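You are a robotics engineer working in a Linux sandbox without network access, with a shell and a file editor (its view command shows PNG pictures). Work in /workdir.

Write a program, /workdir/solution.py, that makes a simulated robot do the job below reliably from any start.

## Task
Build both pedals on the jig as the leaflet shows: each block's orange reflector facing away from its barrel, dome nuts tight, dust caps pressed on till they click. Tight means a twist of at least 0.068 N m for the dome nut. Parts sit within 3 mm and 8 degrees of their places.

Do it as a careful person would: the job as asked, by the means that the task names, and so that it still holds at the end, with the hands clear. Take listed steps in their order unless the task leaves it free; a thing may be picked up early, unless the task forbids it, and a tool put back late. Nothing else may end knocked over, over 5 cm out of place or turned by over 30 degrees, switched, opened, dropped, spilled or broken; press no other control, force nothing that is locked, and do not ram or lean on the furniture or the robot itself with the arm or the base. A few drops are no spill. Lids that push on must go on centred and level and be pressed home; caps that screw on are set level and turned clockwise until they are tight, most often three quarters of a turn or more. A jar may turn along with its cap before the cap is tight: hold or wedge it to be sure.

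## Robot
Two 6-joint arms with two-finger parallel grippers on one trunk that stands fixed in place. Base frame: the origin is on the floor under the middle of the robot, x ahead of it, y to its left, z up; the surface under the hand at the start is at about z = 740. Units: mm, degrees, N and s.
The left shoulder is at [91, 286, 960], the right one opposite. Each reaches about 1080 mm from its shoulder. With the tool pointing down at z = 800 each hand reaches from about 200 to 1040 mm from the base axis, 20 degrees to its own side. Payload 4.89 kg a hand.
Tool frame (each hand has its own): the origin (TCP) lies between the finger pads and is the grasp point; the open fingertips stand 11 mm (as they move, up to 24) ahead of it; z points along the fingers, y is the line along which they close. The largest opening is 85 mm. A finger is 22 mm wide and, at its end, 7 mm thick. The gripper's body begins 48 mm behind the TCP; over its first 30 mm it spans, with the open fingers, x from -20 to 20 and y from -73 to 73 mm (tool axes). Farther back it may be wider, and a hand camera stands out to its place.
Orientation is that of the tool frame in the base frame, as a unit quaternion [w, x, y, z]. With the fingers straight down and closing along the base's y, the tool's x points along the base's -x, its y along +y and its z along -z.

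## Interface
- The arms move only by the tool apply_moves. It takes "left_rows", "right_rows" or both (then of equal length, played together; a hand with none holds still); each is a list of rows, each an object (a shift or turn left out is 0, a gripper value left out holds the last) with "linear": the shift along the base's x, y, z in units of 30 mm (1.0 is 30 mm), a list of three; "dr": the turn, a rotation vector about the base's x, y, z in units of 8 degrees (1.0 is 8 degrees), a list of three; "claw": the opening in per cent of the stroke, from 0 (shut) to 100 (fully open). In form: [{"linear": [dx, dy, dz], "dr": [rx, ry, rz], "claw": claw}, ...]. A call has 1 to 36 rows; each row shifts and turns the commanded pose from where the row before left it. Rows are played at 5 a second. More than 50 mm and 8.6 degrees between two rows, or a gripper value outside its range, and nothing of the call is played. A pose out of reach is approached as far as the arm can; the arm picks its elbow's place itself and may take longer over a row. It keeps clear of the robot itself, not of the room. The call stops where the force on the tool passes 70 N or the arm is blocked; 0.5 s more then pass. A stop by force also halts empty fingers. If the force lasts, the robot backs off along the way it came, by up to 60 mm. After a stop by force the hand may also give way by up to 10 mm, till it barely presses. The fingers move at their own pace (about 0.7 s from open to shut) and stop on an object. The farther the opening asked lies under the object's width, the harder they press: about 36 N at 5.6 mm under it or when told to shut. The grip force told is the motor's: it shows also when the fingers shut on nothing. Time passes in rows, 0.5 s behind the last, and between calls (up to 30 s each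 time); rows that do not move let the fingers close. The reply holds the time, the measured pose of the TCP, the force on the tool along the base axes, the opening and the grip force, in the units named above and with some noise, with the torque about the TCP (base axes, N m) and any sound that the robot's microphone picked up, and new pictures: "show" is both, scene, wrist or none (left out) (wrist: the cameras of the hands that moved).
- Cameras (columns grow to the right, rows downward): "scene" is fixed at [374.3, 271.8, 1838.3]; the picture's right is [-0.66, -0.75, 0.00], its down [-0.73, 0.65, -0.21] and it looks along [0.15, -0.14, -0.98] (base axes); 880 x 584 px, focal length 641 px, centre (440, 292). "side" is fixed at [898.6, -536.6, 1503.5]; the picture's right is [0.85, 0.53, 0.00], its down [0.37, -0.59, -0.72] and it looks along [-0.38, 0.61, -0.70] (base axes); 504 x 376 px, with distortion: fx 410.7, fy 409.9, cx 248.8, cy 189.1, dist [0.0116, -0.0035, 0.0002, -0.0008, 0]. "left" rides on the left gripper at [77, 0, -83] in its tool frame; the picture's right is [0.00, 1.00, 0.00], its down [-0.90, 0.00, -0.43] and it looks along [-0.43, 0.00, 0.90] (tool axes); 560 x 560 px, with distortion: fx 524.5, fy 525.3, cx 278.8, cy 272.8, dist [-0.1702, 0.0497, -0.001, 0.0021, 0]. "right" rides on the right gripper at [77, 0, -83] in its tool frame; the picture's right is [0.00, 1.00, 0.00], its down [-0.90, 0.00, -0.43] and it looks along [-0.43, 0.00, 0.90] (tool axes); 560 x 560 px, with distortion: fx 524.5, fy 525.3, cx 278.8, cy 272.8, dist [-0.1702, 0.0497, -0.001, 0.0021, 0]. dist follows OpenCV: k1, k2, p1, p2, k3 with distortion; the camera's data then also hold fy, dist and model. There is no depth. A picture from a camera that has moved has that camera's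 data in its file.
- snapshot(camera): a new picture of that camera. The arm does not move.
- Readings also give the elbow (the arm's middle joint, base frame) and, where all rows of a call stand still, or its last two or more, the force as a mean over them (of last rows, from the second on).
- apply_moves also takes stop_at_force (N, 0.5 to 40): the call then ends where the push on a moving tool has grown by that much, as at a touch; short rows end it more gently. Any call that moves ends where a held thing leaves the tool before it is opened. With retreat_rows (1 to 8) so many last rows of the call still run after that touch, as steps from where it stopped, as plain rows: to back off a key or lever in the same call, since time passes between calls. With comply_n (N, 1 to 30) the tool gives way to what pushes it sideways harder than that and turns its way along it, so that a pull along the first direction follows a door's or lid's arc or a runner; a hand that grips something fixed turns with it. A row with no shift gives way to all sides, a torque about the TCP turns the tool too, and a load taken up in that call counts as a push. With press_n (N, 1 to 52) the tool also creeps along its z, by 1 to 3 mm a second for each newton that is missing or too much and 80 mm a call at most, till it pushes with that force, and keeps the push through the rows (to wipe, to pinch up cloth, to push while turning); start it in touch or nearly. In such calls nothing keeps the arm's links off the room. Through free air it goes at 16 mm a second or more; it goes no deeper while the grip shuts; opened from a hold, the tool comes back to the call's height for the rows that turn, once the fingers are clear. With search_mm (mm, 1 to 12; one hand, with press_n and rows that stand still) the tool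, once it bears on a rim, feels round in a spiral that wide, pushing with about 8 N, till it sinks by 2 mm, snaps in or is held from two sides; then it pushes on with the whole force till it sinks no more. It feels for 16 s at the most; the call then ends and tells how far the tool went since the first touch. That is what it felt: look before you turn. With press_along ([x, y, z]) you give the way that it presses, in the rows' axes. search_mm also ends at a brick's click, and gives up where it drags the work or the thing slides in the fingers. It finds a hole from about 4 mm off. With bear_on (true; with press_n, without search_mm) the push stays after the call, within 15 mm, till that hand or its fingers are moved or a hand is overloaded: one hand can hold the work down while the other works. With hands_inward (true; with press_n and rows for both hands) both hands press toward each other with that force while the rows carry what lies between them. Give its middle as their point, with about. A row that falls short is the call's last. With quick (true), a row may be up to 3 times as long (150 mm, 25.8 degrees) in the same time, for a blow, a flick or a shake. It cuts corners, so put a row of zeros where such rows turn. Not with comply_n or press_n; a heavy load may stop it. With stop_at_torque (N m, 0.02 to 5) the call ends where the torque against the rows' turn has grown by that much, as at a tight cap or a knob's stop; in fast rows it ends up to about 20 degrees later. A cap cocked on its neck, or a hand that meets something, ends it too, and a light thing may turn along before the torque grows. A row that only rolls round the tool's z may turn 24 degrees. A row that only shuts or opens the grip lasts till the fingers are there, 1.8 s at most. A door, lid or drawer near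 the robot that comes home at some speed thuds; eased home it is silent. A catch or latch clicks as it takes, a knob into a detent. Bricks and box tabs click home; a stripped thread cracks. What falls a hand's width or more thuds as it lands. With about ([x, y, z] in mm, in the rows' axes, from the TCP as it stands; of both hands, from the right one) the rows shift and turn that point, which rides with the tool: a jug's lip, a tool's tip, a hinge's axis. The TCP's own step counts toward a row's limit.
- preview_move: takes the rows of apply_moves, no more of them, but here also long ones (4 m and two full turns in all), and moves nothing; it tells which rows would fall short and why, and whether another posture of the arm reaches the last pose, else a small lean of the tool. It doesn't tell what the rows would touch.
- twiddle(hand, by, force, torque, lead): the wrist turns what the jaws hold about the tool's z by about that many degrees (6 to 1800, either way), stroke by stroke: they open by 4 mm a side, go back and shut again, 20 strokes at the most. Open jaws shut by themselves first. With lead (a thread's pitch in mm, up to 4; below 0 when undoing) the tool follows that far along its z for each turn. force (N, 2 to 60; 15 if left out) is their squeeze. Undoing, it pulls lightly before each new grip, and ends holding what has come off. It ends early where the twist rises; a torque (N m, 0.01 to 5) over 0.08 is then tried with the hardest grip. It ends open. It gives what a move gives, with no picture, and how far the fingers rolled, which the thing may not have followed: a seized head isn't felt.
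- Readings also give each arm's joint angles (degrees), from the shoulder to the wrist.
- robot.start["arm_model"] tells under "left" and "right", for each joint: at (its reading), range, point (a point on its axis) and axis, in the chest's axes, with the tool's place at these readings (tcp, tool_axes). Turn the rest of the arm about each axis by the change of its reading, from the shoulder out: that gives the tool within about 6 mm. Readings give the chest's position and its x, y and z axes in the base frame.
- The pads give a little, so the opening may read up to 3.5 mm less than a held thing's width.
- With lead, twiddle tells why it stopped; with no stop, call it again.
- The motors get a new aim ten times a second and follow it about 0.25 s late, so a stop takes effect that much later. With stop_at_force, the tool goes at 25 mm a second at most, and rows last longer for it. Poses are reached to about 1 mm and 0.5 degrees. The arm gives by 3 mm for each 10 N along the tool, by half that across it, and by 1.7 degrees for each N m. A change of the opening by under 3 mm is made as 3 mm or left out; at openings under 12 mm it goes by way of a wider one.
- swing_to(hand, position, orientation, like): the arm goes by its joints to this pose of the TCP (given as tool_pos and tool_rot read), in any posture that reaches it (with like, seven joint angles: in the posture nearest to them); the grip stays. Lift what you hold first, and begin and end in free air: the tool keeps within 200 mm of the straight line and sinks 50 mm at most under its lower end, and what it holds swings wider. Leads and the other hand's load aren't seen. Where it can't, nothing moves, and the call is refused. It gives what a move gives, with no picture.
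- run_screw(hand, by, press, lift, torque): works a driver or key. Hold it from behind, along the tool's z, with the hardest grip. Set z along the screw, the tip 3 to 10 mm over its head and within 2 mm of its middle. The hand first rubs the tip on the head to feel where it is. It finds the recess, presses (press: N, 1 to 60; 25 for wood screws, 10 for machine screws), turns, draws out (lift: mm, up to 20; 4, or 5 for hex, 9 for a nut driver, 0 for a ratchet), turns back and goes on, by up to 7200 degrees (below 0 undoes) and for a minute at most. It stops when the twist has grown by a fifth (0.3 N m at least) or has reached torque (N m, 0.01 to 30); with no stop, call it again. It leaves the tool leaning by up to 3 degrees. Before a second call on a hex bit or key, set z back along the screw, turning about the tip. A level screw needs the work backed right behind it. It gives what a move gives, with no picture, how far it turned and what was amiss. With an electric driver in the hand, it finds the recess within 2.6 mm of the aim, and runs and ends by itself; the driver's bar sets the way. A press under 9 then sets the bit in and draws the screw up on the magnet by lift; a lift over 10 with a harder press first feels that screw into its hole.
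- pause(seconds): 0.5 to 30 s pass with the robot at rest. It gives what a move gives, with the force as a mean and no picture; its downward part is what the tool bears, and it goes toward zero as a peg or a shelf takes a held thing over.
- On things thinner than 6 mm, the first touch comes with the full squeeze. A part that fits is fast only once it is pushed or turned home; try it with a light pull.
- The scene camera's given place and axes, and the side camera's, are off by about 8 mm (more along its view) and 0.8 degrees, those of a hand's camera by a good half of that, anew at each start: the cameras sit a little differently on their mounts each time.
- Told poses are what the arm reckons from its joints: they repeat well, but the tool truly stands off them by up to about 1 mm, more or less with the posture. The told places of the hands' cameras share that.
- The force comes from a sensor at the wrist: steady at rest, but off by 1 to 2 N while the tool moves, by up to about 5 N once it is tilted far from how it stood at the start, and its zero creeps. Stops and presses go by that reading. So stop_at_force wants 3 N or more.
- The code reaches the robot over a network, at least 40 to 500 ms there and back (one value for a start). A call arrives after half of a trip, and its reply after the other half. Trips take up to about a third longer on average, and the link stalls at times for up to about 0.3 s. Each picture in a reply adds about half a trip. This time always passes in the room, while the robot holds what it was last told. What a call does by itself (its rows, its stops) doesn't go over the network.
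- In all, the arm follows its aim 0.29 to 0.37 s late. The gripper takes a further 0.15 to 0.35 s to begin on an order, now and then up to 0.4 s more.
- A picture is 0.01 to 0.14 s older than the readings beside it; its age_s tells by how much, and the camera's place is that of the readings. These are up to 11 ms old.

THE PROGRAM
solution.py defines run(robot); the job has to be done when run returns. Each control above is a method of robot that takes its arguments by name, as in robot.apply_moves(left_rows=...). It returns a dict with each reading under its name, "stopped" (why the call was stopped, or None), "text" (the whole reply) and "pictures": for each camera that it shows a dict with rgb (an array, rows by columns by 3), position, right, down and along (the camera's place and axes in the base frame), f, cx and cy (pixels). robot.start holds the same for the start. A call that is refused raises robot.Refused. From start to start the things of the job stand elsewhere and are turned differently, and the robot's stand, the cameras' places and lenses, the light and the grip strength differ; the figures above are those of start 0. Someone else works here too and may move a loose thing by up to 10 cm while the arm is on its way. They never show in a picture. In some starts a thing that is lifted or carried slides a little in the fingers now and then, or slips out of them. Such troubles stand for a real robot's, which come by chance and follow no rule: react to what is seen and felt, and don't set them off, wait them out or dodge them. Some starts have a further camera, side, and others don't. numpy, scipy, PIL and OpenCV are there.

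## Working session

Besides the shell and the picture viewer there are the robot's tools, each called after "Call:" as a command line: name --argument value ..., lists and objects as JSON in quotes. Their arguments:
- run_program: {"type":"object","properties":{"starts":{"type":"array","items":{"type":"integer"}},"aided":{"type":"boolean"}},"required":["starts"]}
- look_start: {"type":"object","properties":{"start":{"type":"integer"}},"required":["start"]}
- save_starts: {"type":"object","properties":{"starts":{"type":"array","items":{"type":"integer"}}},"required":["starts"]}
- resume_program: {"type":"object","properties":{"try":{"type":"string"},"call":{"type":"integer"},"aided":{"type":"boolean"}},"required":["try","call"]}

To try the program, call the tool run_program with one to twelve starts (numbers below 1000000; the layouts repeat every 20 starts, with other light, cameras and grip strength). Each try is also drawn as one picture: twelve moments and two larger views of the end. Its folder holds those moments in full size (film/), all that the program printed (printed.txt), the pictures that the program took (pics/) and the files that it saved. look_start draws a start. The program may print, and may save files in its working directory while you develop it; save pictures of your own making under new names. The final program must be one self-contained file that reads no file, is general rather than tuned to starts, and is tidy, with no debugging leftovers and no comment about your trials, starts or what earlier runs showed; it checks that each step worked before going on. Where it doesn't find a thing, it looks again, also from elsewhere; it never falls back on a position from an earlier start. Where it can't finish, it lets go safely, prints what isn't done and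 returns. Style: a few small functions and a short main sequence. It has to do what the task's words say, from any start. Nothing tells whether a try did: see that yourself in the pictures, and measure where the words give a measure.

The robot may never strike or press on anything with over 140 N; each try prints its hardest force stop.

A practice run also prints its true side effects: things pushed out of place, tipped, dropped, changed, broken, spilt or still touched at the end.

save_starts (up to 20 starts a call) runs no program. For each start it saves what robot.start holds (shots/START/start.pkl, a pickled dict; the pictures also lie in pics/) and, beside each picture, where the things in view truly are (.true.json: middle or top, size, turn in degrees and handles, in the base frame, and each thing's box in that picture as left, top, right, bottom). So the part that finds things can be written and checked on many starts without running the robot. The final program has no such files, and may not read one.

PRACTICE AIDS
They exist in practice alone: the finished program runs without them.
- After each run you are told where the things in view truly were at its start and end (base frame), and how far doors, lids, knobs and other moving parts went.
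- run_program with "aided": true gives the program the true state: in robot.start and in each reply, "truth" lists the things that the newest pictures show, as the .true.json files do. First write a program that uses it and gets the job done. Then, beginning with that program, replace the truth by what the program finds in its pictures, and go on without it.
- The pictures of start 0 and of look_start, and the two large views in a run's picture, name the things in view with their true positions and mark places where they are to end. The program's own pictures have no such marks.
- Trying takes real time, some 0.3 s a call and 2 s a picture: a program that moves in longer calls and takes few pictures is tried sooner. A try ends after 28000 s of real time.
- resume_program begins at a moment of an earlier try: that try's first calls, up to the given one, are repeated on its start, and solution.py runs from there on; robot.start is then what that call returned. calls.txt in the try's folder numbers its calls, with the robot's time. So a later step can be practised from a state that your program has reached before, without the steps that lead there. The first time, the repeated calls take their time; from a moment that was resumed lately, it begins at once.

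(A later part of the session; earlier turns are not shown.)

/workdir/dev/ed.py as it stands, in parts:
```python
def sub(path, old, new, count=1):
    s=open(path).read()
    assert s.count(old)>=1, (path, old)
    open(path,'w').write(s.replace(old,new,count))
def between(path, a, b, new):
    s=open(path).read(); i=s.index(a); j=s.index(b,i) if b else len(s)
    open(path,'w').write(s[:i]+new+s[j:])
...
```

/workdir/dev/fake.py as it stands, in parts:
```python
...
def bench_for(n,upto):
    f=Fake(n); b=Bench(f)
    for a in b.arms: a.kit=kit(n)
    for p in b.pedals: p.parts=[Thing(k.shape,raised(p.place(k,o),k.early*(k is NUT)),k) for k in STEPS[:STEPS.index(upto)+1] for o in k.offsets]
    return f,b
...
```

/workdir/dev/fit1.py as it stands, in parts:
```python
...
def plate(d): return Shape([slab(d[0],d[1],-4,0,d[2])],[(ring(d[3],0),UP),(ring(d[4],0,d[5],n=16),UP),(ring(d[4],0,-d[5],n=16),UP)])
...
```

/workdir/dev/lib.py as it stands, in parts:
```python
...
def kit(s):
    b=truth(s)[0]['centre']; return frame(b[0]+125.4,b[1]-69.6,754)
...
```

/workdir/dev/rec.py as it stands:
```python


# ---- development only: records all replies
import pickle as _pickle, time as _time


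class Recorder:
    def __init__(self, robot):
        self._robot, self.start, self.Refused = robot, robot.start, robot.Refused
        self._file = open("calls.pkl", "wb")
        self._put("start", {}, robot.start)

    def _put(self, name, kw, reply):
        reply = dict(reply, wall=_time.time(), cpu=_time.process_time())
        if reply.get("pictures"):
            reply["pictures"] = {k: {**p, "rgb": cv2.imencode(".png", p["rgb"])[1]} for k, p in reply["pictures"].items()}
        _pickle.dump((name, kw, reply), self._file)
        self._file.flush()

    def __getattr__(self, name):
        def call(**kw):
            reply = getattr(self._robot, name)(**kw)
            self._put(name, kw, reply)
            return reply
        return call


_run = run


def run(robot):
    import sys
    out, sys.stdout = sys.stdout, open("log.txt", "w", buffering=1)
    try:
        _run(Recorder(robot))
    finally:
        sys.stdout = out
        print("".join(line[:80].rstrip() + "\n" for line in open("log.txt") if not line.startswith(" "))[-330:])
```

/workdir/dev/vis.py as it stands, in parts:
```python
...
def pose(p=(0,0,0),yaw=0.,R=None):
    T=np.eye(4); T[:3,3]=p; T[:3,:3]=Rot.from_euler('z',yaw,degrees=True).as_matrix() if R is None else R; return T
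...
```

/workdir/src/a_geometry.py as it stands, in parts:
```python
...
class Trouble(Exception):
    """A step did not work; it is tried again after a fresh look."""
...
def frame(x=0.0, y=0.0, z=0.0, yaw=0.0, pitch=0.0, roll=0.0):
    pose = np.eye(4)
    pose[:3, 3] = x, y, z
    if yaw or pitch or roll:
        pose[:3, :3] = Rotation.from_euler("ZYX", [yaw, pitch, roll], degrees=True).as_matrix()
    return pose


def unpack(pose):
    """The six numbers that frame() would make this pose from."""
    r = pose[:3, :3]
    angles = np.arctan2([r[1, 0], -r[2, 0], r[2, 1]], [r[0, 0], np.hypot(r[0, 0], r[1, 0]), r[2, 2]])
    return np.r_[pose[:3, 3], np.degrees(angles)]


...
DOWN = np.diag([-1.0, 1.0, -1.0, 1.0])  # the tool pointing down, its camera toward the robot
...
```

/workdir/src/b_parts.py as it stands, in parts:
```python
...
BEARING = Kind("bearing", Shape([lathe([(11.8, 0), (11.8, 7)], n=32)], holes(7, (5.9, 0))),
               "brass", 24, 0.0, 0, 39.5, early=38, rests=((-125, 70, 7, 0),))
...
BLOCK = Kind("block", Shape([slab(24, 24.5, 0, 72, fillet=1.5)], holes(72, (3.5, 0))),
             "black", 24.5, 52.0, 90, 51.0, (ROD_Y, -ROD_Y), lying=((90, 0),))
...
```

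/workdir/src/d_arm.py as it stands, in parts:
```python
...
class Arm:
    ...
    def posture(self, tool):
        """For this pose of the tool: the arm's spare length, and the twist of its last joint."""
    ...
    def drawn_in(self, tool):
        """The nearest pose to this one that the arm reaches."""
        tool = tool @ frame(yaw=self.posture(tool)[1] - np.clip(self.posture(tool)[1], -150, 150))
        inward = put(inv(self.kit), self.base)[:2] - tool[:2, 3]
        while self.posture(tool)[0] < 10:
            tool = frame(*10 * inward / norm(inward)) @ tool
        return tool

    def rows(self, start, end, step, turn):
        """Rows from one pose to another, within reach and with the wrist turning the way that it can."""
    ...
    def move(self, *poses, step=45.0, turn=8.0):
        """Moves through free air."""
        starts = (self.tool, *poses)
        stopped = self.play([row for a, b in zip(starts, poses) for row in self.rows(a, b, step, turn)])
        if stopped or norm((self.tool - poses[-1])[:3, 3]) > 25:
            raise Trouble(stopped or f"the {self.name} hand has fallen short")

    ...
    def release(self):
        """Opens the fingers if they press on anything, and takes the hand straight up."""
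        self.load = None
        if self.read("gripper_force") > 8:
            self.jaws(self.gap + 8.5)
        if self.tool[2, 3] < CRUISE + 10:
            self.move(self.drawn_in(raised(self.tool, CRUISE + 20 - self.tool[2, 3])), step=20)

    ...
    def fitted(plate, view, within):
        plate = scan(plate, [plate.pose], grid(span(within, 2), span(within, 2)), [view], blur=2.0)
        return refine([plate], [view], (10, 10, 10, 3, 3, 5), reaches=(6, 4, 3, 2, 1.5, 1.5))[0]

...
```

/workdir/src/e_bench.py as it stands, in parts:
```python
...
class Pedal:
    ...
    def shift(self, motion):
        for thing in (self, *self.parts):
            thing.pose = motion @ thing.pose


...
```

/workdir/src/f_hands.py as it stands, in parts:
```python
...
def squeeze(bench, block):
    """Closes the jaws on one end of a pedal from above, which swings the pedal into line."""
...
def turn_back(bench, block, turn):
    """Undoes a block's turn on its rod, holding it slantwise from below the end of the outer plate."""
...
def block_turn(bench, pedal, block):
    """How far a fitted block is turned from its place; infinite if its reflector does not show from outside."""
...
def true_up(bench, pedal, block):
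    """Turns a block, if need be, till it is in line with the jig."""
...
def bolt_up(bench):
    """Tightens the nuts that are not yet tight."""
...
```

```bash
cd /workdir; cat src/f_hands.py
```

```text
# ---------------------------------------------------------------- choosing a grip

@dataclass
class Plan:
    arm: Arm
    tool: np.ndarray  # the tool's pose on the part
    grip: np.ndarray  # the same in the part's frame, the part taken end for end if that suits better
    width: float
    opening: float
    short: float  # how far above its pose the hand may come to rest on something
    goal: np.ndarray = None  # where the part is let go


def hanging(kind):
    """How far a held part can reach below the TCP."""
    return kind.grip + fingertip(kind.width) + 5


def stands_up(kind, lean):
    """Whether a part can be stood up with the tool leaning so far from its axis; a squat one rights itself."""
    return abs(lean) < (70 if kind in (NUT, CAP) else 50)


@lru_cache(None)
def grips(kind, fitting):
    """The ways to hold a part, to fit it or else to lay it down anew: (cost, width, the tool's pose in its frame)."""
    def grip(spot, width, side):
        return spot @ frame(side, 0, 4 - fingertip(width))

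    yaws, leans, sides = np.arange(0, 360, kind.period or 15), span(22.5, 22.5), (0, 7.5, -7.5)
    if fitting and kind is NUT:
        leans = sides = [0]
    if not fitting:
        yaws, leans = np.arange(0, 360, 30 if kind is NUT else kind.period or 7.5), span(135, 22.5)
        sides += (18, -18, 30, -30) if kind is OUTER else ()
    handles = [(0, kind.width, 0, yaws)]
    if not fitting and kind is INNER:  # by one rod
        handles += [(25, 6, y, range(0, 360, 30)) for y in (ROD_Y, -ROD_Y)]
    ways = [(cost + abs(lean) / 8 + abs(side) ** 0.7 * 2 + 30 * (not stands_up(kind, lean)), width,
             grip(frame(0, y, kind.grip + 4, yaw, lean) @ DOWN, width, side))
            for cost, width, y, turns in handles for yaw, lean, side in product(turns, leans, sides)]
    if not fitting and kind in (BARREL, BLOCK, NUT):  # by its ends; a nut at any turn
        length, turns = 2 * kind.shape.centre[2], range(0, 360, 30) if kind is NUT else (90, -90)
        ways += [(45 + abs(side), length, grip(frame(0, 0, length / 2, yaw, 90) @ DOWN @ frame(yaw=turn), length, side))
                 for yaw, turn, side in product(yaws, turns, sides)]
    return ways


def effort(arm, tool, kind):
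    """How awkward this pose is for the arm; infinite if it is out of reach."""
    if tool[2, 2] > -0.57 or abs(tool[2, 1]) > 0.5 or not arm.reaches(tool, raised(tool, 90)):
        return np.inf
    stretched = not arm.reaches(raised(tool, CRUISE + hanging(kind) - tool[2, 3]))
    outward = put(tool, [0, 0, -100])[:2] - (-100, 150 * arm.side)
    return abs(arm.posture(tool)[1]) / 90 + norm(outward) / 100 + 2 * stretched + 20 * abs(tool[2, 1])


def plan(bench, part, goals=()):
    """The best way to take the part, to one of the goals if there are any; None if there is no way."""
    kind, others, known = part.kind, bench.things(part), {}

    def crowding(tool, width, opening):
        key = (tool.round(1) + 0).tobytes(), opening
        if key not in known:
            hand = hand_at(tool @ frame(z=fingertip(width) - fingertip(opening)), opening)
            gap = clearance(hand, others, 8.0) if clearance(hand, [ROOM, part], 1.0) > 0.3 else 0
            known[key] = 12 / gap - 1.5 if gap > 0.7 else np.inf
        return known[key]

    starts, ways = [part.pose], []
    if kind in (BARREL, BLOCK, BEARING, OUTER):
        starts.append(part.pose @ frame(z=2 * kind.shape.centre[2], roll=180))
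    shorts = [short for short in (0, 1.5, 3, 4.5, 7, 11) if short <= 3 or not goals and short < part.centre[2] - part.bottom]
    for (cost, width, grip), start, arm in product(grips(kind, bool(goals)), starts, bench.arms):
        tool = start @ grip
        cost += effort(arm, tool, kind)
        if cost < np.inf:
            cost += 6 * sum(norm((tool - missed) @ [0, 20, 20, 1]) < 12 for _, missed in bench.misses)
            ways += [(-cost - narrow / 3 - 4 * short, Plan(arm, tool, grip, width, width + 14 - narrow, short))
                     for narrow, short in product((0, 6), shorts)]
    best, most = None, -np.inf
    for merit, way in ranked(ways):
        if merit <= most:
            break
        merit -= crowding(raised(way.tool, way.short), way.width, way.opening)
        if goals and merit > most:
            bonus, way.goal = ranked((-effort(way.arm, goal @ way.grip, kind)
                                      - crowding(goal @ way.grip, way.width, way.width + 8), goal) for goal in goals)[0]
            merit += bonus
        if merit > most:
            best, most = way, merit
    return best


# ---------------------------------------------------------------- handling parts

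def hover(bench, arm, tool):
    """Takes the open hand to just above this pose, clear of everything."""
    above = raised(tool, max(135 - tool[2, 3], 50))
    while clearance(hand_at(above, arm.STROKE), bench.things()) < 8 and above[2, 3] < CRUISE + 50:
        above = raised(above, 10)
    bench.use(arm).jaws(arm.STROKE)
    arm.travel(above)


def take(bench, part, way):
    """Looks at the part from just above, grips it and lifts it a little."""
    def missed(why):
        bench.misses.append((part, tool))
        return Trouble(f"the {kind.name} {why}")

    arm, kind, grip = way.arm, part.kind, inv(part.pose) @ way.tool
    hover(bench, arm, way.tool)
    bench.recheck(part, [arm.look()])
    tool = part.pose @ grip
    if norm((tool - way.tool) @ [0, 20, 0, 1]) > 4:
        raise Trouble(f"the {kind.name} has shifted")
    bench.lose(part)
    arm.jaws(way.opening)
    arm.move(raised(tool, arm.tool[2, 3] - tool[2, 3]))
    if arm.feel(tool) and arm.tool[2, 3] > tool[2, 3] + way.short + 3.5:
        raise missed("is in the way of the fingers")
    arm.jaws(0)
    if not arm.holding or not -3.8 < arm.gap - way.width < 2.5:
        raise missed("is not in the fingers")
    x, _, z = put(inv(arm.tool), tool[:3, 3])
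    if arm.feel(raised(arm.tool, 20), 4, 10):
        raise missed("does not come up")
    arm.load, bench.misses = Thing(kind.shape, frame(x, 0, z) @ inv(way.grip), kind), []


def drag(bench, part):
    """Draws a part that cannot be gripped toward the open board, under the shut fingertips."""
    def room(way):
        return sum(clearance(part.moved(frame(*share * way)), others, 10) for share in (0.2, 0.5, 1)) - norm(top + way - OPEN) / 10

    def merit(arm, tool):
        hands = [hand_at(frame(*share * way) @ tool, 0) for share in (0, 0.5, 1)]
        return 3 * min(clearance(hand, [ROOM, *others], 6) for hand in hands) - effort(arm, tool, part.kind)

    others = bench.things(part)
    top = max(put(part.pose, part.shape.points), key=lambda point: point[2] - norm(point - part.centre) / 10)
    way = max((put(frame(yaw=yaw), (35, 0, 0)) for yaw in range(0, 360, 15)), key=room)
    tools = [aim(top, (side, 0, fingertip(0)), yaw, lean) for yaw, side, lean in product(range(0, 360, 30), (0, 7, -7), (0, 20))]
    arm, tool = max(product(bench.arms, tools), key=lambda choice: merit(*choice))
    bench.lose(part)
    bench.misses.append((part, tool))
    if not arm.reaches(tool) or min(clearance(hand_at(raised(tool, by), 0), others) for by in (0, 40, 80)) < 1:
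        raise Trouble(f"the {part.kind.name} cannot be got at")
    hover(bench, arm, tool)
    arm.jaws(0)
    arm.feel(raised(tool, 8))
    if arm.feel(raised(tool, -5), step=1.5) and arm.tool[2, 3] < tool[2, 3] + 4:
        arm.move(raised(arm.tool, -1.8))
        arm.feel(frame(*way) @ arm.tool, force=15)
    arm.release()


def lay_down(bench, arm):
    """Puts the arm's load on a free spot of the board: upright if the grip allows, else lying toward the robot."""
    def merit(tool):
        part, hand = load.moved(tool), hand_at(tool, arm.gap + 8)
        room = min(clearance(thing, bench.things(), 30) for thing in (part, hand))
        return room - 10 * part.pose[0, 2] - 3 * effort(arm, tool, kind)

    load, kind = arm.load, arm.load.kind
    lean = np.degrees(np.arctan2(load.pose[0, 2], -load.pose[2, 2])) if abs(load.pose[1, 2]) < 0.7 else 0
    tilt = np.clip(lean if stands_up(kind, lean) else lean - np.copysign(90, lean), -45, 45)
    spot = max(OPEN + grid((0, 25, 45), span(300, 20)),
               key=lambda spot: clearance(Thing(NUT.shape, frame(*spot)), bench.things(), 70) - norm(spot - OPEN) / 20)
    tool = frame(pitch=tilt) @ DOWN
    tool = frame(*-load.moved(tool).centre[:2], -min(load.moved(tool).bottom, hand_at(tool, arm.gap).bottom)) @ tool
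    tool = max((frame(*spot, yaw) @ tool for yaw in range(0, 360, 30)), key=merit)
    arm.travel(raised(tool, 110), hanging(kind))
    arm.move(raised(tool, 35), step=20)
    arm.feel(raised(tool, -8), step=3)
    arm.release()
    bench.lost_at = spot


def put_aside(bench, part):
    way = plan(bench, part)
    if way and bench.misses_on(part) not in (2, 4, 6):
        take(bench, part, way)
        lay_down(bench, way.arm)
    else:
        print("  drag", part.kind.name, bool(way))
        drag(bench, part)


def free_hands(bench):
    """Lays down what a hand still carries, notes where a lost load was last, and takes the hands up."""
    for arm in bench.arms:
        if arm.load and arm.holding:
            lay_down(bench, arm)
        elif arm.load:
            bench.lost_at = arm.load.moved(arm.tool).centre
        arm.release()


def thread(bench, arm, pedal, offset, turn):
    """Lowers the arm's load by feel on to its spindle or rod, and returns its pose there."""
    kind, held = arm.load.kind, arm.load.pose
    entry = (ROD_TOP if offset else SPINDLE_TOP) - kind.seat
    hops = [(0, 0), (1.3, 0), (-1.3, 0), (0, 1.3), (0, -1.3)] + [(2.8, 0), (-2.8, 0)] * (kind is not NUT)

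    def tool_at(height):
        return raised(pedal.place(kind, offset) @ turn, height) @ inv(held)

    def height():
        if not arm.holding:
            raise Trouble(f"the {kind.name} has slipped out of the fingers")
        return (arm.tool @ held)[2, 3] - kind.seat

    arm.travel(tool_at(entry + 30), hanging(kind))
    for _ in range(2):
        pedal.measure([arm.look()], [arm.load.moved(arm.tool), *bench.things(JIG, *pedal.parts)])
        seat = tool_at(kind.early)[2, 3]
        for hop in hops:
            arm.move(tool_at(entry + 9) @ frame(*hop), step=15)
            if arm.sink(max(tool_at(entry - 9)[2, 3], seat + 1.5), 1.5, 8) and arm.sink(seat + 5, 5, 8):
                if arm.feel(raised(arm.tool, seat - 3 - arm.tool[2, 3]), 1) and height() > kind.early + 1:
                    arm.sink(seat - 3, 1)
            print("    on", kind.name, hop, round(height() - kind.early, 1), (arm.tool - tool_at(0))[:2, 3].round(1))
            if height() < kind.early + (1.8 if kind is NUT else 7):
                arm.load = None
                return pedal.place(kind, offset) @ turn
            arm.move(raised(arm.tool, entry + 9 - height()), step=15)
        arm.move(tool_at(entry + 30), step=15)
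    raise Trouble(f"the {kind.name} does not go on")


def grasp_nut(arm, tool):
    """Shuts the jaws on two flats of a nut on its rod; false if it is not there."""
    for turn in (0, 30):
        arm.jaws(NUT.width + 8)
        arm.move(tool @ frame(yaw=turn))
        arm.jaws(0)
        if NUT.width - 2.5 < arm.gap < NUT.width + 0.8:
            return True
    return False


def twist(arm, readings):
    """The torque on the hand about the vertical, as the mean of several readings."""
    torques = []
    for _ in range(readings):
        arm.play([])
        torques.append(arm.read("torque")[2])
    return np.mean(torques)


def nip_up(arm, zero):
    """Turns on in small steps; true once the twist is nearly twice what is asked, or prises the jaws apart."""
    twists = [0.0] * 4
    for _ in range(int(min(20, (arm.posture(arm.tool)[1] + 165) // 4))):
        arm.play([{"dr": [0, 0, -4 / 8]}])
        twists.append(twist(arm, 3) - zero)
        if np.mean(twists[-4:]) > 1.85 * TIGHT or arm.gap > NUT.width + 1.1:
            print("  tight", np.convolve(twists, np.ones(4) / 4).max().round(3), arm.gap)
            return True
    return False


def tighten(bench, pedal, nut):
    """Runs the nut down stroke by stroke, and nips it up when the twist rises."""
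    arm = bench.nearest_arm(nut.centre)
    look_over(bench, arm, pedal, 0)
    x, y, z, yaw = unpack(nut.pose)[:4]
    lowest = NUT.seat + NUT.grip + fingertip(NUT.width) + 0.4
    tool = frame(x, y, lowest + z - NUT.seat, wrap(yaw, 60)) @ DOWN
    arm.jaws(NUT.width + 8)
    arm.travel(raised(tool, 25))
    arm.feel(tool)
    zero = twist(arm, 8)
    for _ in range(14):
        if not grasp_nut(arm, tool):
            pedal.parts.remove(nut)
            bench.lost_at = nut.centre
            raise Trouble("a dome nut is not on its rod")
        rows = int((arm.posture(arm.tool)[1] + 152) // 20)
        sink = np.clip((arm.tool[2, 3] - lowest) / rows, 0, 20 / 360)
        if arm.play([{"linear": [0, 0, -sink / 30], "dr": [0, 0, -20 / 8]}] * rows, stop_at_torque=TIGHT) and nip_up(arm, zero):
            nut.pose[2, 3] = NUT.seat
            return arm.release()
        back = 60 * int((152 - arm.posture(arm.tool)[1]) // 60)
        tool = frame(x, y, max(arm.tool[2, 3] - 0.3, lowest), unpack(arm.tool @ DOWN)[3] + back) @ DOWN
        nut.pose[2, 3] = NUT.seat + max(tool[2, 3] - lowest, 0.1)
        arm.jaws(NUT.width + 8)
        arm.play([{"dr": [0, 0, 20 / 8]}] * (back // 20))
    raise Trouble("a dome nut does not get tight")


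def squeeze(bench, block):
    """Closes the jaws on one end of a pedal from above, which swings the pedal into line."""
    way = plan(bench, block, [block.pose])
    if way:
        arm = bench.use(way.arm)
        arm.jaws(way.opening)
        arm.travel(raised(way.tool, 55))
        if not arm.feel(way.tool):
            arm.jaws(0)
        arm.release()


def turn_back(bench, block, turn):
    """Undoes a block's turn on its rod, holding it slantwise from below the end of the outer plate."""
    def tools(grip):
        return [block.pose @ frame(yaw=yaw) @ grip for yaw in np.linspace(turn, 0, int(abs(turn) / 10) + 2)]

    def room(grip):
        start, *_, end = tools(grip)
        hands = hand_at(start, BLOCK.width), hand_at(end, BLOCK.width), hand_at(start @ frame(z=-4), opening)
        return min(clearance(hand, others, 5) for hand in hands)

    def ease(arm, grip):
        return -max(effort(arm, tool @ frame(z=-back), BLOCK) for tool, back in product(tools(grip), (0, 55)))

    others, opening = bench.things(block), BLOCK.width + 14
    slants = [frame(x, 0, z, 0, lean) @ frame(yaw=yaw) @ DOWN @ frame(z=-fingertip(BLOCK.width))
              for x, z, lean, yaw in product((2, 6, 10), (22, 30, 38, 46), (24, 32, 40), (0, 180))]
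    rooms = [(room(grip), grip) for grip in slants]
    ways = ranked((5 * gap - grip[0, 3] + ease(arm, grip), arm, grip) for (gap, grip), arm in product(rooms, bench.arms) if gap > 1.5)
    if not ways or ways[0][0] == -np.inf:
        raise Trouble("a block that has turned cannot be got at")
    _, arm, grip = ways[0]
    start, *rest = tools(grip)
    bench.use(arm).jaws(opening)
    arm.travel(start @ frame(z=-55))
    if not arm.feel(start):
        arm.jaws(0)
        arm.move(*rest, turn=3)
        arm.jaws(arm.gap + 8.5)
    arm.move(arm.tool @ frame(z=-55), step=15)
    arm.release()


def press(arm, cap):
    """Pushes the cap down with the shut fingertips, a little harder each time, till it clicks."""
    top = arm.drawn_in(frame(*cap[:2, 3], CAP.seat + 17 + fingertip(0), unpack(arm.tool @ DOWN)[3]) @ DOWN)
    arm.jaws(0)
    arm.travel(raised(top, 20))
    zero = arm.read("wrist_force")[2]
    arm.feel(raised(top, -3), step=1.5)
    while "snap" not in arm.heard and arm.read("wrist_force")[2] - zero < 58 and arm.tool[2, 3] > top[2, 3] - 4:
        arm.play([{"linear": [0, 0, -1.5 / 30]}])
    arm.move(raised(top, 40), step=15)
    if "snap" not in arm.heard:
        raise Trouble("the dust cap does not click")


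# ---------------------------------------------------------------- the leaflet's steps

PATIENCE = 6000.0  # seconds after which a step that has failed is not tried again


def in_place(part, place):
    """Whether a loose part already sits on its spindle or rod, turned the right way."""
    x, y, z, yaw = unpack(inv(place) @ part.pose)[:4]
    askew = abs(wrap(yaw, {INNER: 180, OUTER: 180, BLOCK: 360}.get(part.kind, 1)))
    return part.upright and np.hypot(x, y) < 4 and z < part.kind.early + 3 and askew < 6


def bring(bench, kind, pedal, offset):
    """Gets a part on to its place, laying it down anew first if it lies awkwardly; returns the arm and the pose."""
    place = pedal.place(kind, offset)
    turns = [0] if kind is BLOCK else range(0, 360, 180 if kind.period == 180 else 30)
    goals = [raised(place @ frame(yaw=turn), kind.early) for turn in turns]
    for _ in range(6):
        part = bench.find(kind, place[:3, 3])
        ready = part.upright and (kind is not BLOCK or bench.face_reflector(part))
        if ready and in_place(part, place):
            bench.loose.remove(part)
            return bench.nearest_arm(part.centre), place
        way = ready and bench.misses_on(part) < 2 and plan(bench, part, goals)
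        if way:
            take(bench, part, way)
            return way.arm, thread(bench, way.arm, pedal, offset, inv(raised(place, kind.early)) @ way.goal)
        print("  aside", kind.name, unpack(part.pose).round())
        put_aside(bench, part)
    raise Trouble(f"the {kind.name} cannot be stood up")


def look_over(bench, arm, pedal, yaw):
    """Measures the pedal anew, and returns the view of it."""
    arm.jaws(arm.STROKE)
    view = arm.look(aim(pedal.pose[:3, 3], (-25, 0, 215), yaw))
    pedal.measure([view], bench.things(JIG, *pedal.parts))
    return view


def fit(bench, kind, pedal, offset):
    """Puts a part into its place in the pedal, and checks by feel, sound or eye that it is there."""
    for arm in bench.arms:
        arm.heard = ""
    arm, pose = bring(bench, kind, pedal, offset)
    part, bench.lost_at = Thing(kind.shape, raised(pose, kind.early if kind is NUT else 0), kind), pose[:3, 3]
    arm.release()
    if kind is CAP and "snap" not in arm.heard:
        press(arm, pose)
    pedal.parts.append(part)
    view = look_over(bench, arm, pedal, unpack(arm.tool @ DOWN)[3])
    print("  seated", kind.name, arm.name, arm.reply["clock"], round(belief(part, [view], bench.things(part)), 2), unpack(pedal.pose)[[0, 1, 3]].round(1))
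    if belief(part, [view], bench.things(part)) < (0.05 if kind is NUT else 0.2):
        pedal.parts.remove(part)
        raise Trouble(f"the {kind.name} is not in its place")


def block_turn(bench, pedal, block):
    """How far a fitted block is turned from its place; infinite if its reflector does not show from outside."""
    for side in (0, 40, -40):
        view = look_over(bench, bench.nearest_arm(block.centre), pedal, unpack(block.pose)[3] + 180 + side)
        turn = reflector_turn(block, view, bench.things(block))
        print("  reflector", turn and round(turn, 1), round(unpack(pedal.pose)[3], 1))
        if turn is not None:
            return turn
    return np.inf


def carry_out(bench, step):
    """Fills the empty places up to this step of the leaflet; a block that faces the wrong way is fitted again."""
    for kind in STEPS[:STEPS.index(step) + 1]:
        for pedal, offset in bench.vacancies(kind):
            fit(bench, kind, pedal, offset)
    for pedal in bench.pedals if step is BLOCK else ():
        for block in pedal.fitted(BLOCK):
            if abs(block_turn(bench, pedal, block)) > 12:
                pedal.parts.remove(block)
                bench.lost_at = block.centre
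                raise Trouble("a block has turned on its rod")


def true_up(bench, pedal, block):
    """Turns a block, if need be, till it is in line with the jig."""
    for _ in range(4):
        turn = block_turn(bench, pedal, block)
        if np.isinf(turn):
            break
        if abs(turn + unpack(pedal.pose)[3]) < 4.5:
            return
        turn_back(bench, block, turn)
    raise Trouble("a block does not face outward")


def square(bench, pedal):
    """Lines the pedal and its blocks up with the jig."""
    pedal.shift(frame(*pedal.pose[:3, 3]) @ inv(pedal.pose))
    for block in pedal.fitted(BLOCK):
        squeeze(bench, block)
    for block in pedal.fitted(BLOCK):
        true_up(bench, pedal, block)
    if abs(unpack(pedal.pose)[3]) > 4:
        raise Trouble("a pedal is not in line with the jig")


def bolt_up(bench):
    """Tightens the nuts that are not yet tight."""
    carry_out(bench, NUT)
    for pedal in bench.pedals:
        for nut in pedal.fitted(NUT):
            if nut.pose[2, 3] > NUT.seat + 0.05:
                tighten(bench, pedal, nut)


def persist(bench, tries, step, *details):
    """Carries out the step; after trouble the hands are freed and it is tried again, while there is time."""
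    for left in reversed(range(tries)):
        try:
            free_hands(bench)
            return step(bench, *details)
        except Trouble as trouble:
            if not left or max(arm.reply["clock"] for arm in bench.arms) > PATIENCE:
                raise
            print(f"Trying again: {trouble}.")
            print("  clock", max(arm.reply["clock"] for arm in bench.arms))


def run(robot):
    bench = Bench(robot)
    try:
        persist(bench, 2, Bench.locate)
        persist(bench, 3, Bench.survey)
        for step in STEPS[:-1]:
            persist(bench, 16, carry_out, step)
        with suppress(Trouble):  # it is squared and checked again at the end
            persist(bench, 2, square)
        persist(bench, 16, bolt_up)
        persist(bench, 16, carry_out, CAP)
        persist(bench, 3, square)
    except Trouble as trouble:
        unfitted = [f"{len(bench.vacancies(kind))} x {kind.name}" for kind in STEPS if bench.vacancies(kind)]
        print(f"Not done: {trouble}. Not fitted: {', '.join(unfitted) or 'nothing'}.")
    with suppress(Trouble):
        persist(bench, 3, Bench.withdraw)
```

```bash
cd /workdir; ls runs | tail -20; cp solution.py /workdir/dev/solution_016.py; cat > solution.py <<'E'
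def run(robot):
    print(robot.start["clock"])
E
cat dev/final.py dev/ed.py dev/fake.py; head -5 runs/016_start102/calls.txt | cut -c1-200
```

```text
015_start84
015_start85
015_start86
015_start87
015_start88
015_start90
015_start92
015_start97
016_start101
016_start102
016_start103
016_start106
016_start108
016_start109
016_start110
016_start111
016_start112
016_start116
016_start117
016_start119
"""Writes solution.py: final.py [dev]"""
import glob,sys,re
src=''.join(open(f).read() for f in sorted(glob.glob('/workdir/src/*.py')))
if 'dev' in sys.argv: src+=open('/workdir/dev/rec.py').read()
else: src=re.sub(r'^ *print\("  .*\n','',src,flags=re.M)
compile(src,'s','exec'); open('/workdir/solution.py','w').write(src)
def sub(path, old, new, count=1):
    s=open(path).read()
    assert s.count(old)>=1, (path, old)
    open(path,'w').write(s.replace(old,new,count))
def between(path, a, b, new):
    s=open(path).read(); i=s.index(a); j=s.index(b,i) if b else len(s)
    open(path,'w').write(s[:i]+new+s[j:])
A,B,C,D,E,F=[f'/workdir/src/{n}.py' for n in 'a_geometry b_parts c_vision d_arm e_bench f_hands'.split()]
"""A kinematic stand-in for the robot, to catch plain errors."""
from lib import *
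class Fake:
    Refused=RuntimeError
    def __init__(s,n): s.start=pickle.load(open(f'../shots/{n}/start.pkl','rb')); s.r=dict(s.start); s.width=0; s.stops=lambda kw:None; s.n=0; s.log=[]
    def apply_moves(s,**kw):
        a='left' if 'left_rows' in kw else 'right'; r=s.r=dict(s.r); s.n+=1
        p=np.array(r[a+'_tool_pos']); R=Rotation.from_quat(np.roll(r[a+'_tool_rot'],-1))
        for row in kw[a+'_rows']:
            d=np.array(row.get('linear',[0,0,0]))*30; w=np.array(row.get('dr',[0,0,0]))*8
            assert norm(d)<=50 and (norm(w)<=8.6 or norm(w)<=24 and norm(d)<.5),row
            p=p+d; R=Rotation.from_rotvec(w,degrees=True)*R
            if 'claw' in row:
                assert 0<=row['claw']<=100; g=row['claw']*.85; r[a+'_finger_gap']=max(g,s.width); r[a+'_gripper_force']=38 if g<s.width-1 or g==0 else 0
        r[a+'_tool_pos']=list(p); r[a+'_tool_rot']=list(np.roll(R.as_quat(),1)); r['stopped']=s.stops(kw); r['text']=''
        M=R.as_matrix(); pic=dict(s.start['pictures'][a]); pic.update(position=p+M@[77,0,-83],right=M@[0,1,0],down=M@[-.9,0,-.43],along=M@[-.43,0,.9]); r['pictures']={a:pic}
        s.log.append((a,len(kw[a+'_rows']),p.round(),[k for k in kw if 'rows' not in k])); return r
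def bench_for(n,upto):
    f=Fake(n); b=Bench(f)
    for a in b.arms: a.kit=kit(n)
    for p in b.pedals: p.parts=[Thing(k.shape,raised(p.place(k,o),k.early*(k is NUT)),k) for k in STEPS[:STEPS.index(upto)+1] for o in k.offsets]
    return f,b
if __name__=='__main__':
    Pedal.measure=lambda *a:None
    for n in (0,12):
        f,b=bench_for(n,NUT); f.width=10; c=[0]
        def stops(kw):
            if 'stop_at_torque' in kw:
                c[0]+=1
                if c[0]%8==0: f.r['left_finger_gap']=f.r['right_finger_gap']=11.3; return 'torque'
        f.stops=stops
        try: square(b)
        except Trouble as e: print(e)
        try: bolt_up(b)
        except Trouble as e: print(e)
        print(f.n,[round(k.pose[2,3],1) for p in b.pedals for k in p.fitted(NUT)])
    for kind,pose in ((NUT,frame(-54.4,-104.4,0)),(NUT,frame(-43,-136,5,85,0,90)),(NUT,frame(-59,109,5,146,0,90)),(NUT,frame(-67,95,5,159,0,90)),(NUT,frame(-43,97,28,60)),(NUT,frame(-66,38,5,20,0,90)),(OUTER,frame(-76,225,21,-90,0,90)),(NUT,frame(20,-75,32,85,0,0)),(NUT,frame(-5,5,32,85,0,0))):
        f,b=bench_for(0,OUTER); part=Thing(kind.shape,pose,kind); b.loose=[part]; f.stops=lambda kw:None; t0=time.time()
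        way=plan(b,part); calls_=[]
        for a in b.arms: a.feel=lambda pose,step=5,force=5,a=a:(calls_.append(pose),Arm.feel(a,pose,step,force),step==1.5)[2]
        try: drag(b,part); t=calls_[0]
        except Trouble as e: print(e,pose[:3,3],'plan',way and way.short); continue
        print(kind.name,pose[:3,3],'plan',way and way.short,'drag',unpack(t@DOWN).round(),(calls_[-1]-t)[:3,3].round(),'clear',round(clearance(hand_at(raised(t,-8),0),b.things()+[ROOM]),1),f'{time.time()-t0:.0f}s')
1 4.2 s apply_moves
2 5.4 s apply_moves
3 6.6 s apply_moves
4 10.7 s apply_moves
5 12.0 s apply_moves
```

Call:
resume_program --try "016_start102" --call 1

```text
start 102: the program ran to its end; ended at 4 s after 0 calls; force stops 0; side effects: none; picture: runs/017_start102/film.png
truly, at the start (base frame, mm): ball bearing middle [656.0, 114.0, 764.0], turned -90.0 degrees; inner plate with tie rods middle [861.0, 274.0, 806.0], turned -90.0 degrees; pedal barrel middle [872.0, 447.0, 790.0], turned 143.0 degrees; outer plate middle [701.0, 269.0, 764.0], turned -90.0 degrees; rubber block middle [870.0, 181.0, 790.0], turned -166.0 degrees; rubber block middle [781.0, 309.0, 790.0], turned 90.0 degrees; ball bearing middle [656.0, -26.0, 764.0], turned -90.0 degrees; inner plate with tie rods middle [861.0, -186.0, 806.0], turned -90.0 degrees; pedal barrel middle [727.0, -228.0, 790.0], turned 174.0 degrees; outer plate middle [701.0, -181.0, 764.0], turned -90.0 degrees; rubber block middle [852.0, -67.0, 790.0], turned -146.0 degrees; rubber block middle [781.0, -221.0, 790.0], turned -90.0 degrees; dome nut middle [631.0, 244.0, 768.0], turned -90.0 degrees; dome nut middle [631.0, 304.0, 768.0], turned -90.0 degrees; dust cap middle [816.0, 445.0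, 763.0], turned -37.0 degrees; dome nut middle [631.0, -156.0, 768.0], turned -90.0 degrees
truly, at the end (base frame, mm): ball bearing middle [656.0, 114.0, 764.0], turned -90.0 degrees; inner plate with tie rods middle [861.0, 274.0, 806.0], turned -90.0 degrees; pedal barrel middle [872.0, 447.0, 790.0], turned 143.0 degrees; outer plate middle [701.0, 269.0, 764.0], turned -90.0 degrees; rubber block middle [870.0, 181.0, 790.0], turned -166.0 degrees; rubber block middle [781.0, 309.0, 790.0], turned 90.0 degrees; ball bearing middle [656.0, -26.0, 764.0], turned -90.0 degrees; inner plate with tie rods middle [861.0, -186.0, 806.0], turned -90.0 degrees; pedal barrel middle [727.0, -228.0, 790.0], turned 174.0 degrees; outer plate middle [701.0, -181.0, 764.0], turned -90.0 degrees; rubber block middle [852.0, -67.0, 790.0], turned -146.0 degrees; rubber block middle [781.0, -221.0, 790.0], turned -90.0 degrees; dome nut middle [631.0, 244.0, 768.0], turned -90.0 degrees; dome nut middle [631.0, 304.0, 768.0], turned -90.0 degrees; dust cap middle [816.0, 445.0, 763.0], turned -37.0 degrees; dome nut middle [631.0, -156.0, 768.0], turned -90.0 degrees
4.2
```

```bash
cd /workdir; cp dev/solution_016.py solution.py
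```

```text
(no output)
```

```bash
cd /workdir/dev; cat > e60.py <<'E'
from ed import *
between(F,'def true_up(bench, pedal, block):','def bolt_up(bench):','''def true_up(bench, pedal, block):
    """Turns a block, if need be, till it is in line with the jig; false if that does not work."""
    for _ in range(4):
        turn = block_turn(bench, pedal, block)
        if abs(turn + unpack(pedal.pose)[3]) < 4.5:
            return True
        if np.isinf(turn) or not turn_back(bench, block, turn):
            break
    return False


def square(bench):
    """Lines the pedals and their blocks up with the jig."""
    in_line = []
    for pedal in bench.pedals:
        pedal.shift(frame(*pedal.pose[:3, 3]) @ inv(pedal.pose))
        for block in pedal.fitted(BLOCK):
            squeeze(bench, block)
        in_line += [true_up(bench, pedal, block) for block in pedal.fitted(BLOCK)] + [abs(unpack(pedal.pose)[3]) < 4]
    if not all(in_line):
        raise Trouble("a pedal or one of its blocks is out of line")


''')
sub(F,'''        raise Trouble("a block that has turned cannot be got at")
''','''        return False
''')
sub(F,'''"""Undoes a block's turn on its rod, holding it slantwise from below the end of the outer plate."""''','''"""Undoes a block's turn on its rod, holding it slantwise under the outer plate; false if it cannot be got at."""''')
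sub(F,'''    arm.move(arm.tool @ frame(z=-55), step=15)
    arm.release()
''','''    arm.move(arm.tool @ frame(z=-55), step=15)
    arm.release()
    return True
''')
E
python e60.py; cat lib.py lazy.py t49.py t8.py; cat rec.py; ls
```

```text
import glob, json, pickle, sys, time
exec(compile(''.join(open(f).read() for f in sorted(glob.glob('/workdir/src/*.py'))),'core','exec'))
from mont import mont, save
np.set_printoptions(precision=2,suppress=True,linewidth=170)
def draw(v,things,scale=1,box=None,others=(),col=(255,0,255),im=None):
    if im is None: im=cv2.resize(v.rgb,None,fx=scale,fy=scale,interpolation=cv2.INTER_CUBIC)
    for t in things:
        P=v.edges(t,[o for o in others if o is not t])[0]
        for u in ((v.pixels(P)+.5)*scale-.5).round().astype(int): im[u[1]:u[1]+1+(scale>1),u[0]:u[0]+1+(scale>1)]=col
    if box:
        c=(v.pixels(things[0].centre)+.5)*scale; return cv2.getRectSubPix(im,(box,box),(float(round(c[0]))+.5,float(round(c[1]))+.5))
    return im
def truth(s): return json.load(open(f'/workdir/shots/{s%20}/pics/000_scene.true.json'))['things']
def kit(s):
    b=truth(s)[0]['centre']; return frame(b[0]+125.4,b[1]-69.6,754)
def calls(run):
    out=[]
    with open(f'/workdir/runs/{run}/calls.pkl','rb') as f:
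        while True:
            try: out.append(pickle.load(f))
            except (EOFError,pickle.UnpicklingError): return out
def decoded(reply):
    if not reply.get('pictures'): return reply
    return {**reply,'pictures':{k:{**p,'rgb':cv2.imdecode(p['rgb'],1)} for k,p in reply['pictures'].items()}}
NAMES={'ball bearing':BEARING,'inner plate with tie rods':INNER,'pedal barrel':BARREL,'rubber block':BLOCK,'outer plate':OUTER,'dome nut':NUT,'dust cap':CAP}
def all_truth(C):
    out=[]
    for _,_,r in C:
        for t in r.get('truth') or []:
            if not any(t['name']==u['name'] and norm(np.subtract(t['centre'],u['centre']))<5 for u in out): out.append(t)
    return out

class Stub:
    def __init__(s,start): s.start=decoded(start)
def true_things(s):
    K=kit(s); out=[]
    for t in truth(s):
        k=NAMES.get(t['name'])
        if not k: continue
        yaw=t['yaw']+(90 if k in (INNER,NUT) else 0)
        p=frame(*t['centre'],yaw,t['tilt'])@frame(*-k.shape.centre)
        out.append(Thing(k.shape,inv(K)@p,k))
    return out
"""Recorded runs, read lazily, with the survey replayed by the run's own source."""
from epi import *
from replay import sheet
import io, contextlib
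class Lazy:
    Refused=RuntimeError
    def __init__(s,run): s.run=run; s.L=light(run); s.start=decoded(full(run,s.L,0)[2]); s.i=0
    def __getattr__(s,name):
        def call(**kw): s.i+=1; return dict(decoded(full(s.run,s.L,s.i)[2]),index=s.i)
        return call
def surveyed(run):
    f=f'/workdir/dev/cache/{run}.survey.pkl'; r=Lazy(run)
    if not os.path.exists(f):
        ns={}; exec(open(f'/workdir/runs/{run}/solution.py').read().split('# ---- development only')[0],ns)
        B_=ns['Bench']; b=B_(r); idx=[]; ov=B_.overview
        def overview(self,arm): x=ov(self,arm); idx.extend(y['index'] for y in x); return x
        B_.overview=overview
        with contextlib.redirect_stdout(io.StringIO()): ns['free_hands'](b); b.survey()
        pickle.dump(([(a.kit,a.mount) for a in b.arms],b.leaflet.pose,idx,[(p.kind.name,p.pose) for p in b.loose]),open(f,'wb'))
    cal,leaf,idx,loose=pickle.load(open(f,'rb')); b=Bench(r); b.leaflet=Thing(LEAFLET.shape,leaf); KINDS={k.name:k for k in STEPS}
    for a,(k,m) in zip(b.arms,cal): a.kit,a.mount=k,m
    b.first_views=[view(b,r,i) for i in idx]; b.first_parts=[Thing(KINDS[n].shape,p,KINDS[n]) for n,p in loose]
    return b,r
def view(b,r,i):
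    name,kw,rep=full(r.run,r.L,i); a=b.arms['left_rows' not in kw]; a.reply=decoded(rep); return a.view(a.reply)
def truths(r,i):
    K=kit(int(r.run.split('start')[1])); out=[]
    for t in r.L[i][2].get('truth') or []:
        k=NAMES.get(t['name'])
        if k: out.append(Thing(k.shape,inv(K)@frame(*t['centre'],t['yaw']+(90 if k in (INNER,NUT) else 0),t['tilt'])@frame(*-k.shape.centre),k))
    return out
def overviews(r,after=0):
    """Runs of nine pictures from the height of the overview."""
    pics=[i for i in range(after,len(r.L)) if r.L[i][2]['pictures']]
    z=lambda i: r.L[i][2][('left' if 'left_rows' in r.L[i][1] else 'right')+'_tool_pos'][2]-754
    out=[]; j=0
    while j+9<=len(pics):
        if all(abs(z(i)-260)<12 for i in pics[j:j+9]): out.append(pics[j:j+9]); j+=9
        else: j+=1
    return out
def furnish(b,r,pics,kind):
    """Fills the bench with the true parts but those of this kind."""
    T=[]
    for i in pics:
        for t in truths(r,i):
            if not any(norm(t.centre-u.centre)<5 and t.kind is u.kind for u in T): T.append(t)
    b.loose=[]
    for p in b.pedals: p.parts=[]
    for t in T:
        on=abs(t.centre[0])<8 and abs(t.centre[1])<112 and t.centre[2]>40
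        if on: b.pedals[int(t.centre[1]<0)].parts.append(t)
        elif t.kind is not kind and t.upright: b.loose.append(t)
    return [t for t in T if t.kind is kind and not any(t in p.parts for p in b.pedals)]
from fake import *
f,b=bench_for(8,BEARING); rng=np.random.default_rng(0); worst=0; n=0; big=0
for _ in range(1500):
    a=b.arms[rng.integers(2)]
    P=[frame(rng.uniform(-300,150),a.side*rng.uniform(-150,600),rng.uniform(180,300),rng.uniform(-180,180),rng.choice([0,0,20,-20,45,-45]))@DOWN for _ in range(2)]
    if rng.random()<.3: P[1]=inv(a.kit)@frame(330,a.side*520,1054)@DOWN
    if not a.reaches(*P): continue
    n+=1; p=a.kit@P[0]; tw=[a.posture(P[0])[1]]
    for r in a.rows(*P,45,8):
        p=p.copy(); p[:3,3]+=np.array(r['linear'])*30; p[:3,:3]=Rotation.from_rotvec(np.array(r['dr'])*8,degrees=True).as_matrix()@p[:3,:3]; tw.append(a.posture(inv(a.kit)@p)[1])
    assert np.allclose(p,a.kit@P[1],atol=1e-6)
    worst=max(worst,np.abs(tw).max()); big+=np.abs(tw).max()>170
print(n,worst,big)
from lib import *
class FakeArm:
    pass
def relay(b,part,way):
    arm=way.arm; arm.reply={**arm.reply,arm.name+'_finger_gap':way.width}; arm.load=Thing(part.shape,inv(way.grip),part.kind); got={}
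    arm.travel=lambda t,h=0:got.update(tool=raised(t,-110)); arm.move=arm.feel=lambda *a,**k:None; arm.release=lambda:None
    b.loose.remove(part); lay_down(b,arm); new=arm.load.moved(got['tool']); arm.load=None
    note='->(%d %d tilt %d drop %.0f%s)'%(*new.centre[:2],np.degrees(np.arccos(new.pose[2,2].clip(-1,1))),new.bottom,'' if effort(arm,got['tool'],part.kind)<99 else ' UNREACH')
    if new.pose[2,2]>0.9: new.pose=frame(*new.centre[:2],0,unpack(new.pose)[3])
    else: new=new.moved(frame(z=-new.bottom))
    b.loose.append(new); return new,note
def sequence(b,part,place,verbose=True):
    kind=part.kind; o=''
    turns=[0] if kind is BLOCK else range(0,360,180 if kind.period==180 else 30); goals=[raised(place@frame(yaw=t),kind.early) for t in turns]
    for _ in range(5):
        way=part.upright and plan(b,part,goals); direct=bool(way)
        way=way or plan(b,part)
        if not way: o+=' NONE!!!'; break
        oth=b.things(part); lean=np.degrees(np.arccos(np.clip(-way.grip[2,2],-1,1))); side=inv(way.grip)@[0,0,kind.grip+4,1]
        o+=' %s%s%s%s%s'%(way.arm.name[0],'/l%d'%round(lean) if lean>1 else '','/s%d'%side[0] if abs(side[0])>1 else '','/E' if way.width!=kind.width else '/n' if way.opening-kind.width<10 else '','/sh%d'%way.short if way.short>0 else '')
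        c=clearance(hand_at(raised(way.tool,way.short),way.opening),oth)
        if c<3: o+='/c%.1f'%c
        if direct: break
        part,note=relay(b,part,way); o+=note
    b.loose.remove(part); return kind.name[:3]+o
if __name__=='__main__':
  for s in map(int,sys.argv[1:]):
    st=Stub.__new__(Stub); st.start=pickle.load(open(f'../shots/{s}/start.pkl','rb'))
    t0=time.time(); b=Bench(st)
    for a in b.arms: a.kit=kit(s)
    b.loose=true_things(s); o=[]
    for kind in STEPS:
        b.loose+=[p for p in on_rests(kind) if not p.overlaps(b.loose)]
    for kind in STEPS:
        for pedal,offset in product(b.pedals,kind.offsets):
            place=pedal.place(kind,offset); parts=sorted([p for p in b.loose if p.kind is kind],key=lambda part: norm(part.centre-place[:3,3]))
            if parts:
                r=sequence(b,parts[0],place)
                if len(r)>5: o.append(r)
            pedal.parts.append(Thing(kind.shape,raised(place,kind.early*(kind is NUT)),kind))
        if kind in (NUT,CAP):
            for p in b.pedals:
                for k in p.fitted(BLOCK):
                    w=plan(b,k,[k.pose])
                    if not w or abs(w.tool[2,2])<.99 or w.opening<38 or norm((w.tool-k.pose)[:2,3])>1: o.append('sq '+(str((w.arm.name[0],w.opening,unpack(inv(k.pose)@w.tool@DOWN)[[0,1,4]].round().tolist())) if w else 'NONE'))
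    print(s,' | '.join(o),round(time.time()-t0),flush=True)


# ---- development only: records all replies
import pickle as _pickle, time as _time


class Recorder:
    def __init__(self, robot):
        self._robot, self.start, self.Refused = robot, robot.start, robot.Refused
        self._file = open("calls.pkl", "wb")
        self._put("start", {}, robot.start)

    def _put(self, name, kw, reply):
        reply = dict(reply, wall=_time.time(), cpu=_time.process_time())
        if reply.get("pictures"):
            reply["pictures"] = {k: {**p, "rgb": cv2.imencode(".png", p["rgb"])[1]} for k, p in reply["pictures"].items()}
        _pickle.dump((name, kw, reply), self._file)
        self._file.flush()

    def __getattr__(self, name):
        def call(**kw):
            reply = getattr(self._robot, name)(**kw)
            self._put(name, kw, reply)
            return reply
        return call


_run = run


def run(robot):
    import sys
    out, sys.stdout = sys.stdout, open("log.txt", "w", buffering=1)
    try:
        _run(Recorder(robot))
    finally:
        sys.stdout = out
        print("".join(line[:80].rstrip() + "\n" for line in open("log.txt") if not line.startswith(" "))[-330:])
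F0.npy
F1.npy
a.png
b.png
base.py
build.py
cache
cases.py
collect.py
drop.py
drops.py
e60.py
ed.py
epi.py
fake.py
final.py
fit1.py
fit2.py
fit3.py
fit4.py
inj.py
inject.py
lazy.py
leaf.png
lib.py
log.py
mont.py
rec.py
replay.py
sc0.png
sc12.png
sc16.png
sc4.png
sc8.png
solution_016.py
t1.py
t10.py
t11.py
t12.py
t13.py
t14.py
t15.py
t16.py
t17.py
t18.py
t19.py
t2.py
t20.py
t21.py
t22.py
t23.py
t24.py
t25.py
t26.py
t27.py
t28.py
t29.py
t3.py
t30.py
t31.py
t32.py
t33.py
t34.py
t35.py
t36.py
t37.py
t38.py
t39.py
t4.py
t40.py
t41.py
t42.py
t43.py
t44.py
t45.py
t46.py
t47.py
t48.py
t49.py
t5.py
t50.py
t51.py
t52.py
t53.py
t54.py
t55.py
t6.py
t7.py
t8.py
t9.py
tr.py
vis.py
```

```bash
cd /workdir/dev; export OMP_NUM_THREADS=1 OPENBLAS_NUM_THREADS=1; cat > t60.py <<'E'
from fake import *
rng=np.random.default_rng(0)
for lay in (8,12):
  f,b=bench_for(lay,BEARING); worst=0; n=0; big=0; low=99; nl=0; mr=0
  for _ in range(1200):
    a=b.arms[rng.integers(2)]
    P=[frame(rng.uniform(-300,150),a.side*rng.uniform(-200,600),rng.uniform(180,300),rng.uniform(-180,180),rng.choice([0,0,20,-20,45,-45]))@DOWN for _ in range(2)]
    if rng.random()<.3: P[1]=inv(a.kit)@frame(330,a.side*520,1054)@DOWN
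    P=[a.drawn_in(p) for p in P]
    n+=1; p=a.kit@P[0]; tw=[a.posture(P[0])]; R=a.rows(*P,45,8); mr=max(mr,len(R))
    for r in R:
        p=p.copy(); p[:3,3]+=np.array(r['linear'])*30; p[:3,:3]=Rotation.from_rotvec(np.array(r['dr'])*8,degrees=True).as_matrix()@p[:3,:3]; tw.append(a.posture(inv(a.kit)@p))
    assert np.allclose(p,a.kit@P[1],atol=1e-6)
    tw=np.array(tw); worst=max(worst,np.abs(tw[:,1]).max()); big+=np.abs(tw[:,1]).max()>170; low=min(low,tw[:,0].min()); nl+=tw[:,0].min()<0
  print(lay,n,'twist',round(worst),big,'spare',round(low,1),nl,'rows',mr)
E
(time python t60.py) 2>&1 | tail -8 & (timeout 560 python t8.py 12 16 19 1 3 6 11 17 8 9 10 2>&1 | cut -c1-330); wait
```

```text
    axis = tuple(normalize_axis_index(ax, ndim, argname) for ax in axis)
                ^^^^^^^^^^^^^^^^^^^^^^^^^^^^^^^^^^^^^^^^^^^^^^^^^^^^^^^^
RecursionError: maximum recursion depth exceeded

real	0m3.249s
user	0m2.774s
sys	0m0.124s
12 bea r/l22 | inn r/l23 | bar r/l23 | blo r/l23 | out l/c1.6 | out r/l23/c2.3 | sq ('r', 38.5, [8.0, -0.0, -22.0]) | sq ('r', 38.5, [8.0, -0.0, -22.0]) 4
16 bea r/l22 | inn r/l23 | bar r/l23 | blo l/l23 | out l/c1.6 | out r/l23/c2.3 | sq ('r', 38.5, [8.0, -0.0, -22.0]) | sq ('r', 38.5, [8.0, -0.0, -22.0]) 4
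19 bea r/l22 | inn r/l23 | bar r/l23 | blo r/l23 | out l/c1.6 | out r/l23/c2.3 | sq ('r', 38.5, [8.0, -0.0, -22.0]) | sq ('r', 38.5, [8.0, -0.0, -22.0]) 4
1 blo r/l23 | blo l/l45/n->(-145 0 tilt 0 drop 0) r | out l/c1.6 | out r/c1.6 3
3 blo l/l23 | blo l/l45->(-145 0 tilt 0 drop 0) r | out l/c1.6 | out r/c1.6 3
6 blo l/l45->(-145 0 tilt 0 drop 0) r | out l/c1.6 | out r/c1.6 3
11 blo l/l45->(-145 0 tilt 0 drop 0) r | out l/c1.6 | out r/c1.6 3
17 out l/c1.6 | out r/c1.6 | dus l/l23 3
8 out l/c1.6 | out r/c1.6 | dus l/s7 3
9 out l/c1.6 | out r/c1.6 | dus l/s7 3
10 out l/c1.6 | out r/c1.6 3
```

```bash
cd /workdir/dev; export OMP_NUM_THREADS=1 OPENBLAS_NUM_THREADS=1; cat > t61.py <<'E'
from fake import *
rng=np.random.default_rng(0); sys.setrecursionlimit(120)
for lay in (8,12):
  f,b=bench_for(lay,BEARING); k=0
  for _ in range(1200):
    a=b.arms[rng.integers(2)]
    P=[frame(rng.uniform(-300,150),a.side*rng.uniform(-200,600),rng.uniform(180,300),rng.uniform(-180,180),rng.choice([0,0,20,-20,45,-45]))@DOWN for _ in range(2)]
    if rng.random()<.3: P[1]=inv(a.kit)@frame(330,a.side*520,1054)@DOWN
    P=[a.drawn_in(p) for p in P]
    try: R=a.rows(*P,45,8)
    except RecursionError:
        k+=1
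        if k<8: print(lay,a.name,[unpack(a.kit@p@DOWN).round() for p in P],[np.round(a.posture(p)) for p in P])
  print(lay,k, a.base)
E
python t61.py
```

```text
8 right [array([ 596.,  -31.,  996., -110.,  -42.,  -18.]), array([ 862.,  166., 1028.,  -99.,   45.,   -0.])] [array([  18., -149.]), array([  14., -128.])]
8 1 [  60.1 -419.9  959.8]
12 0 [ 60.1 420.  960. ]
```

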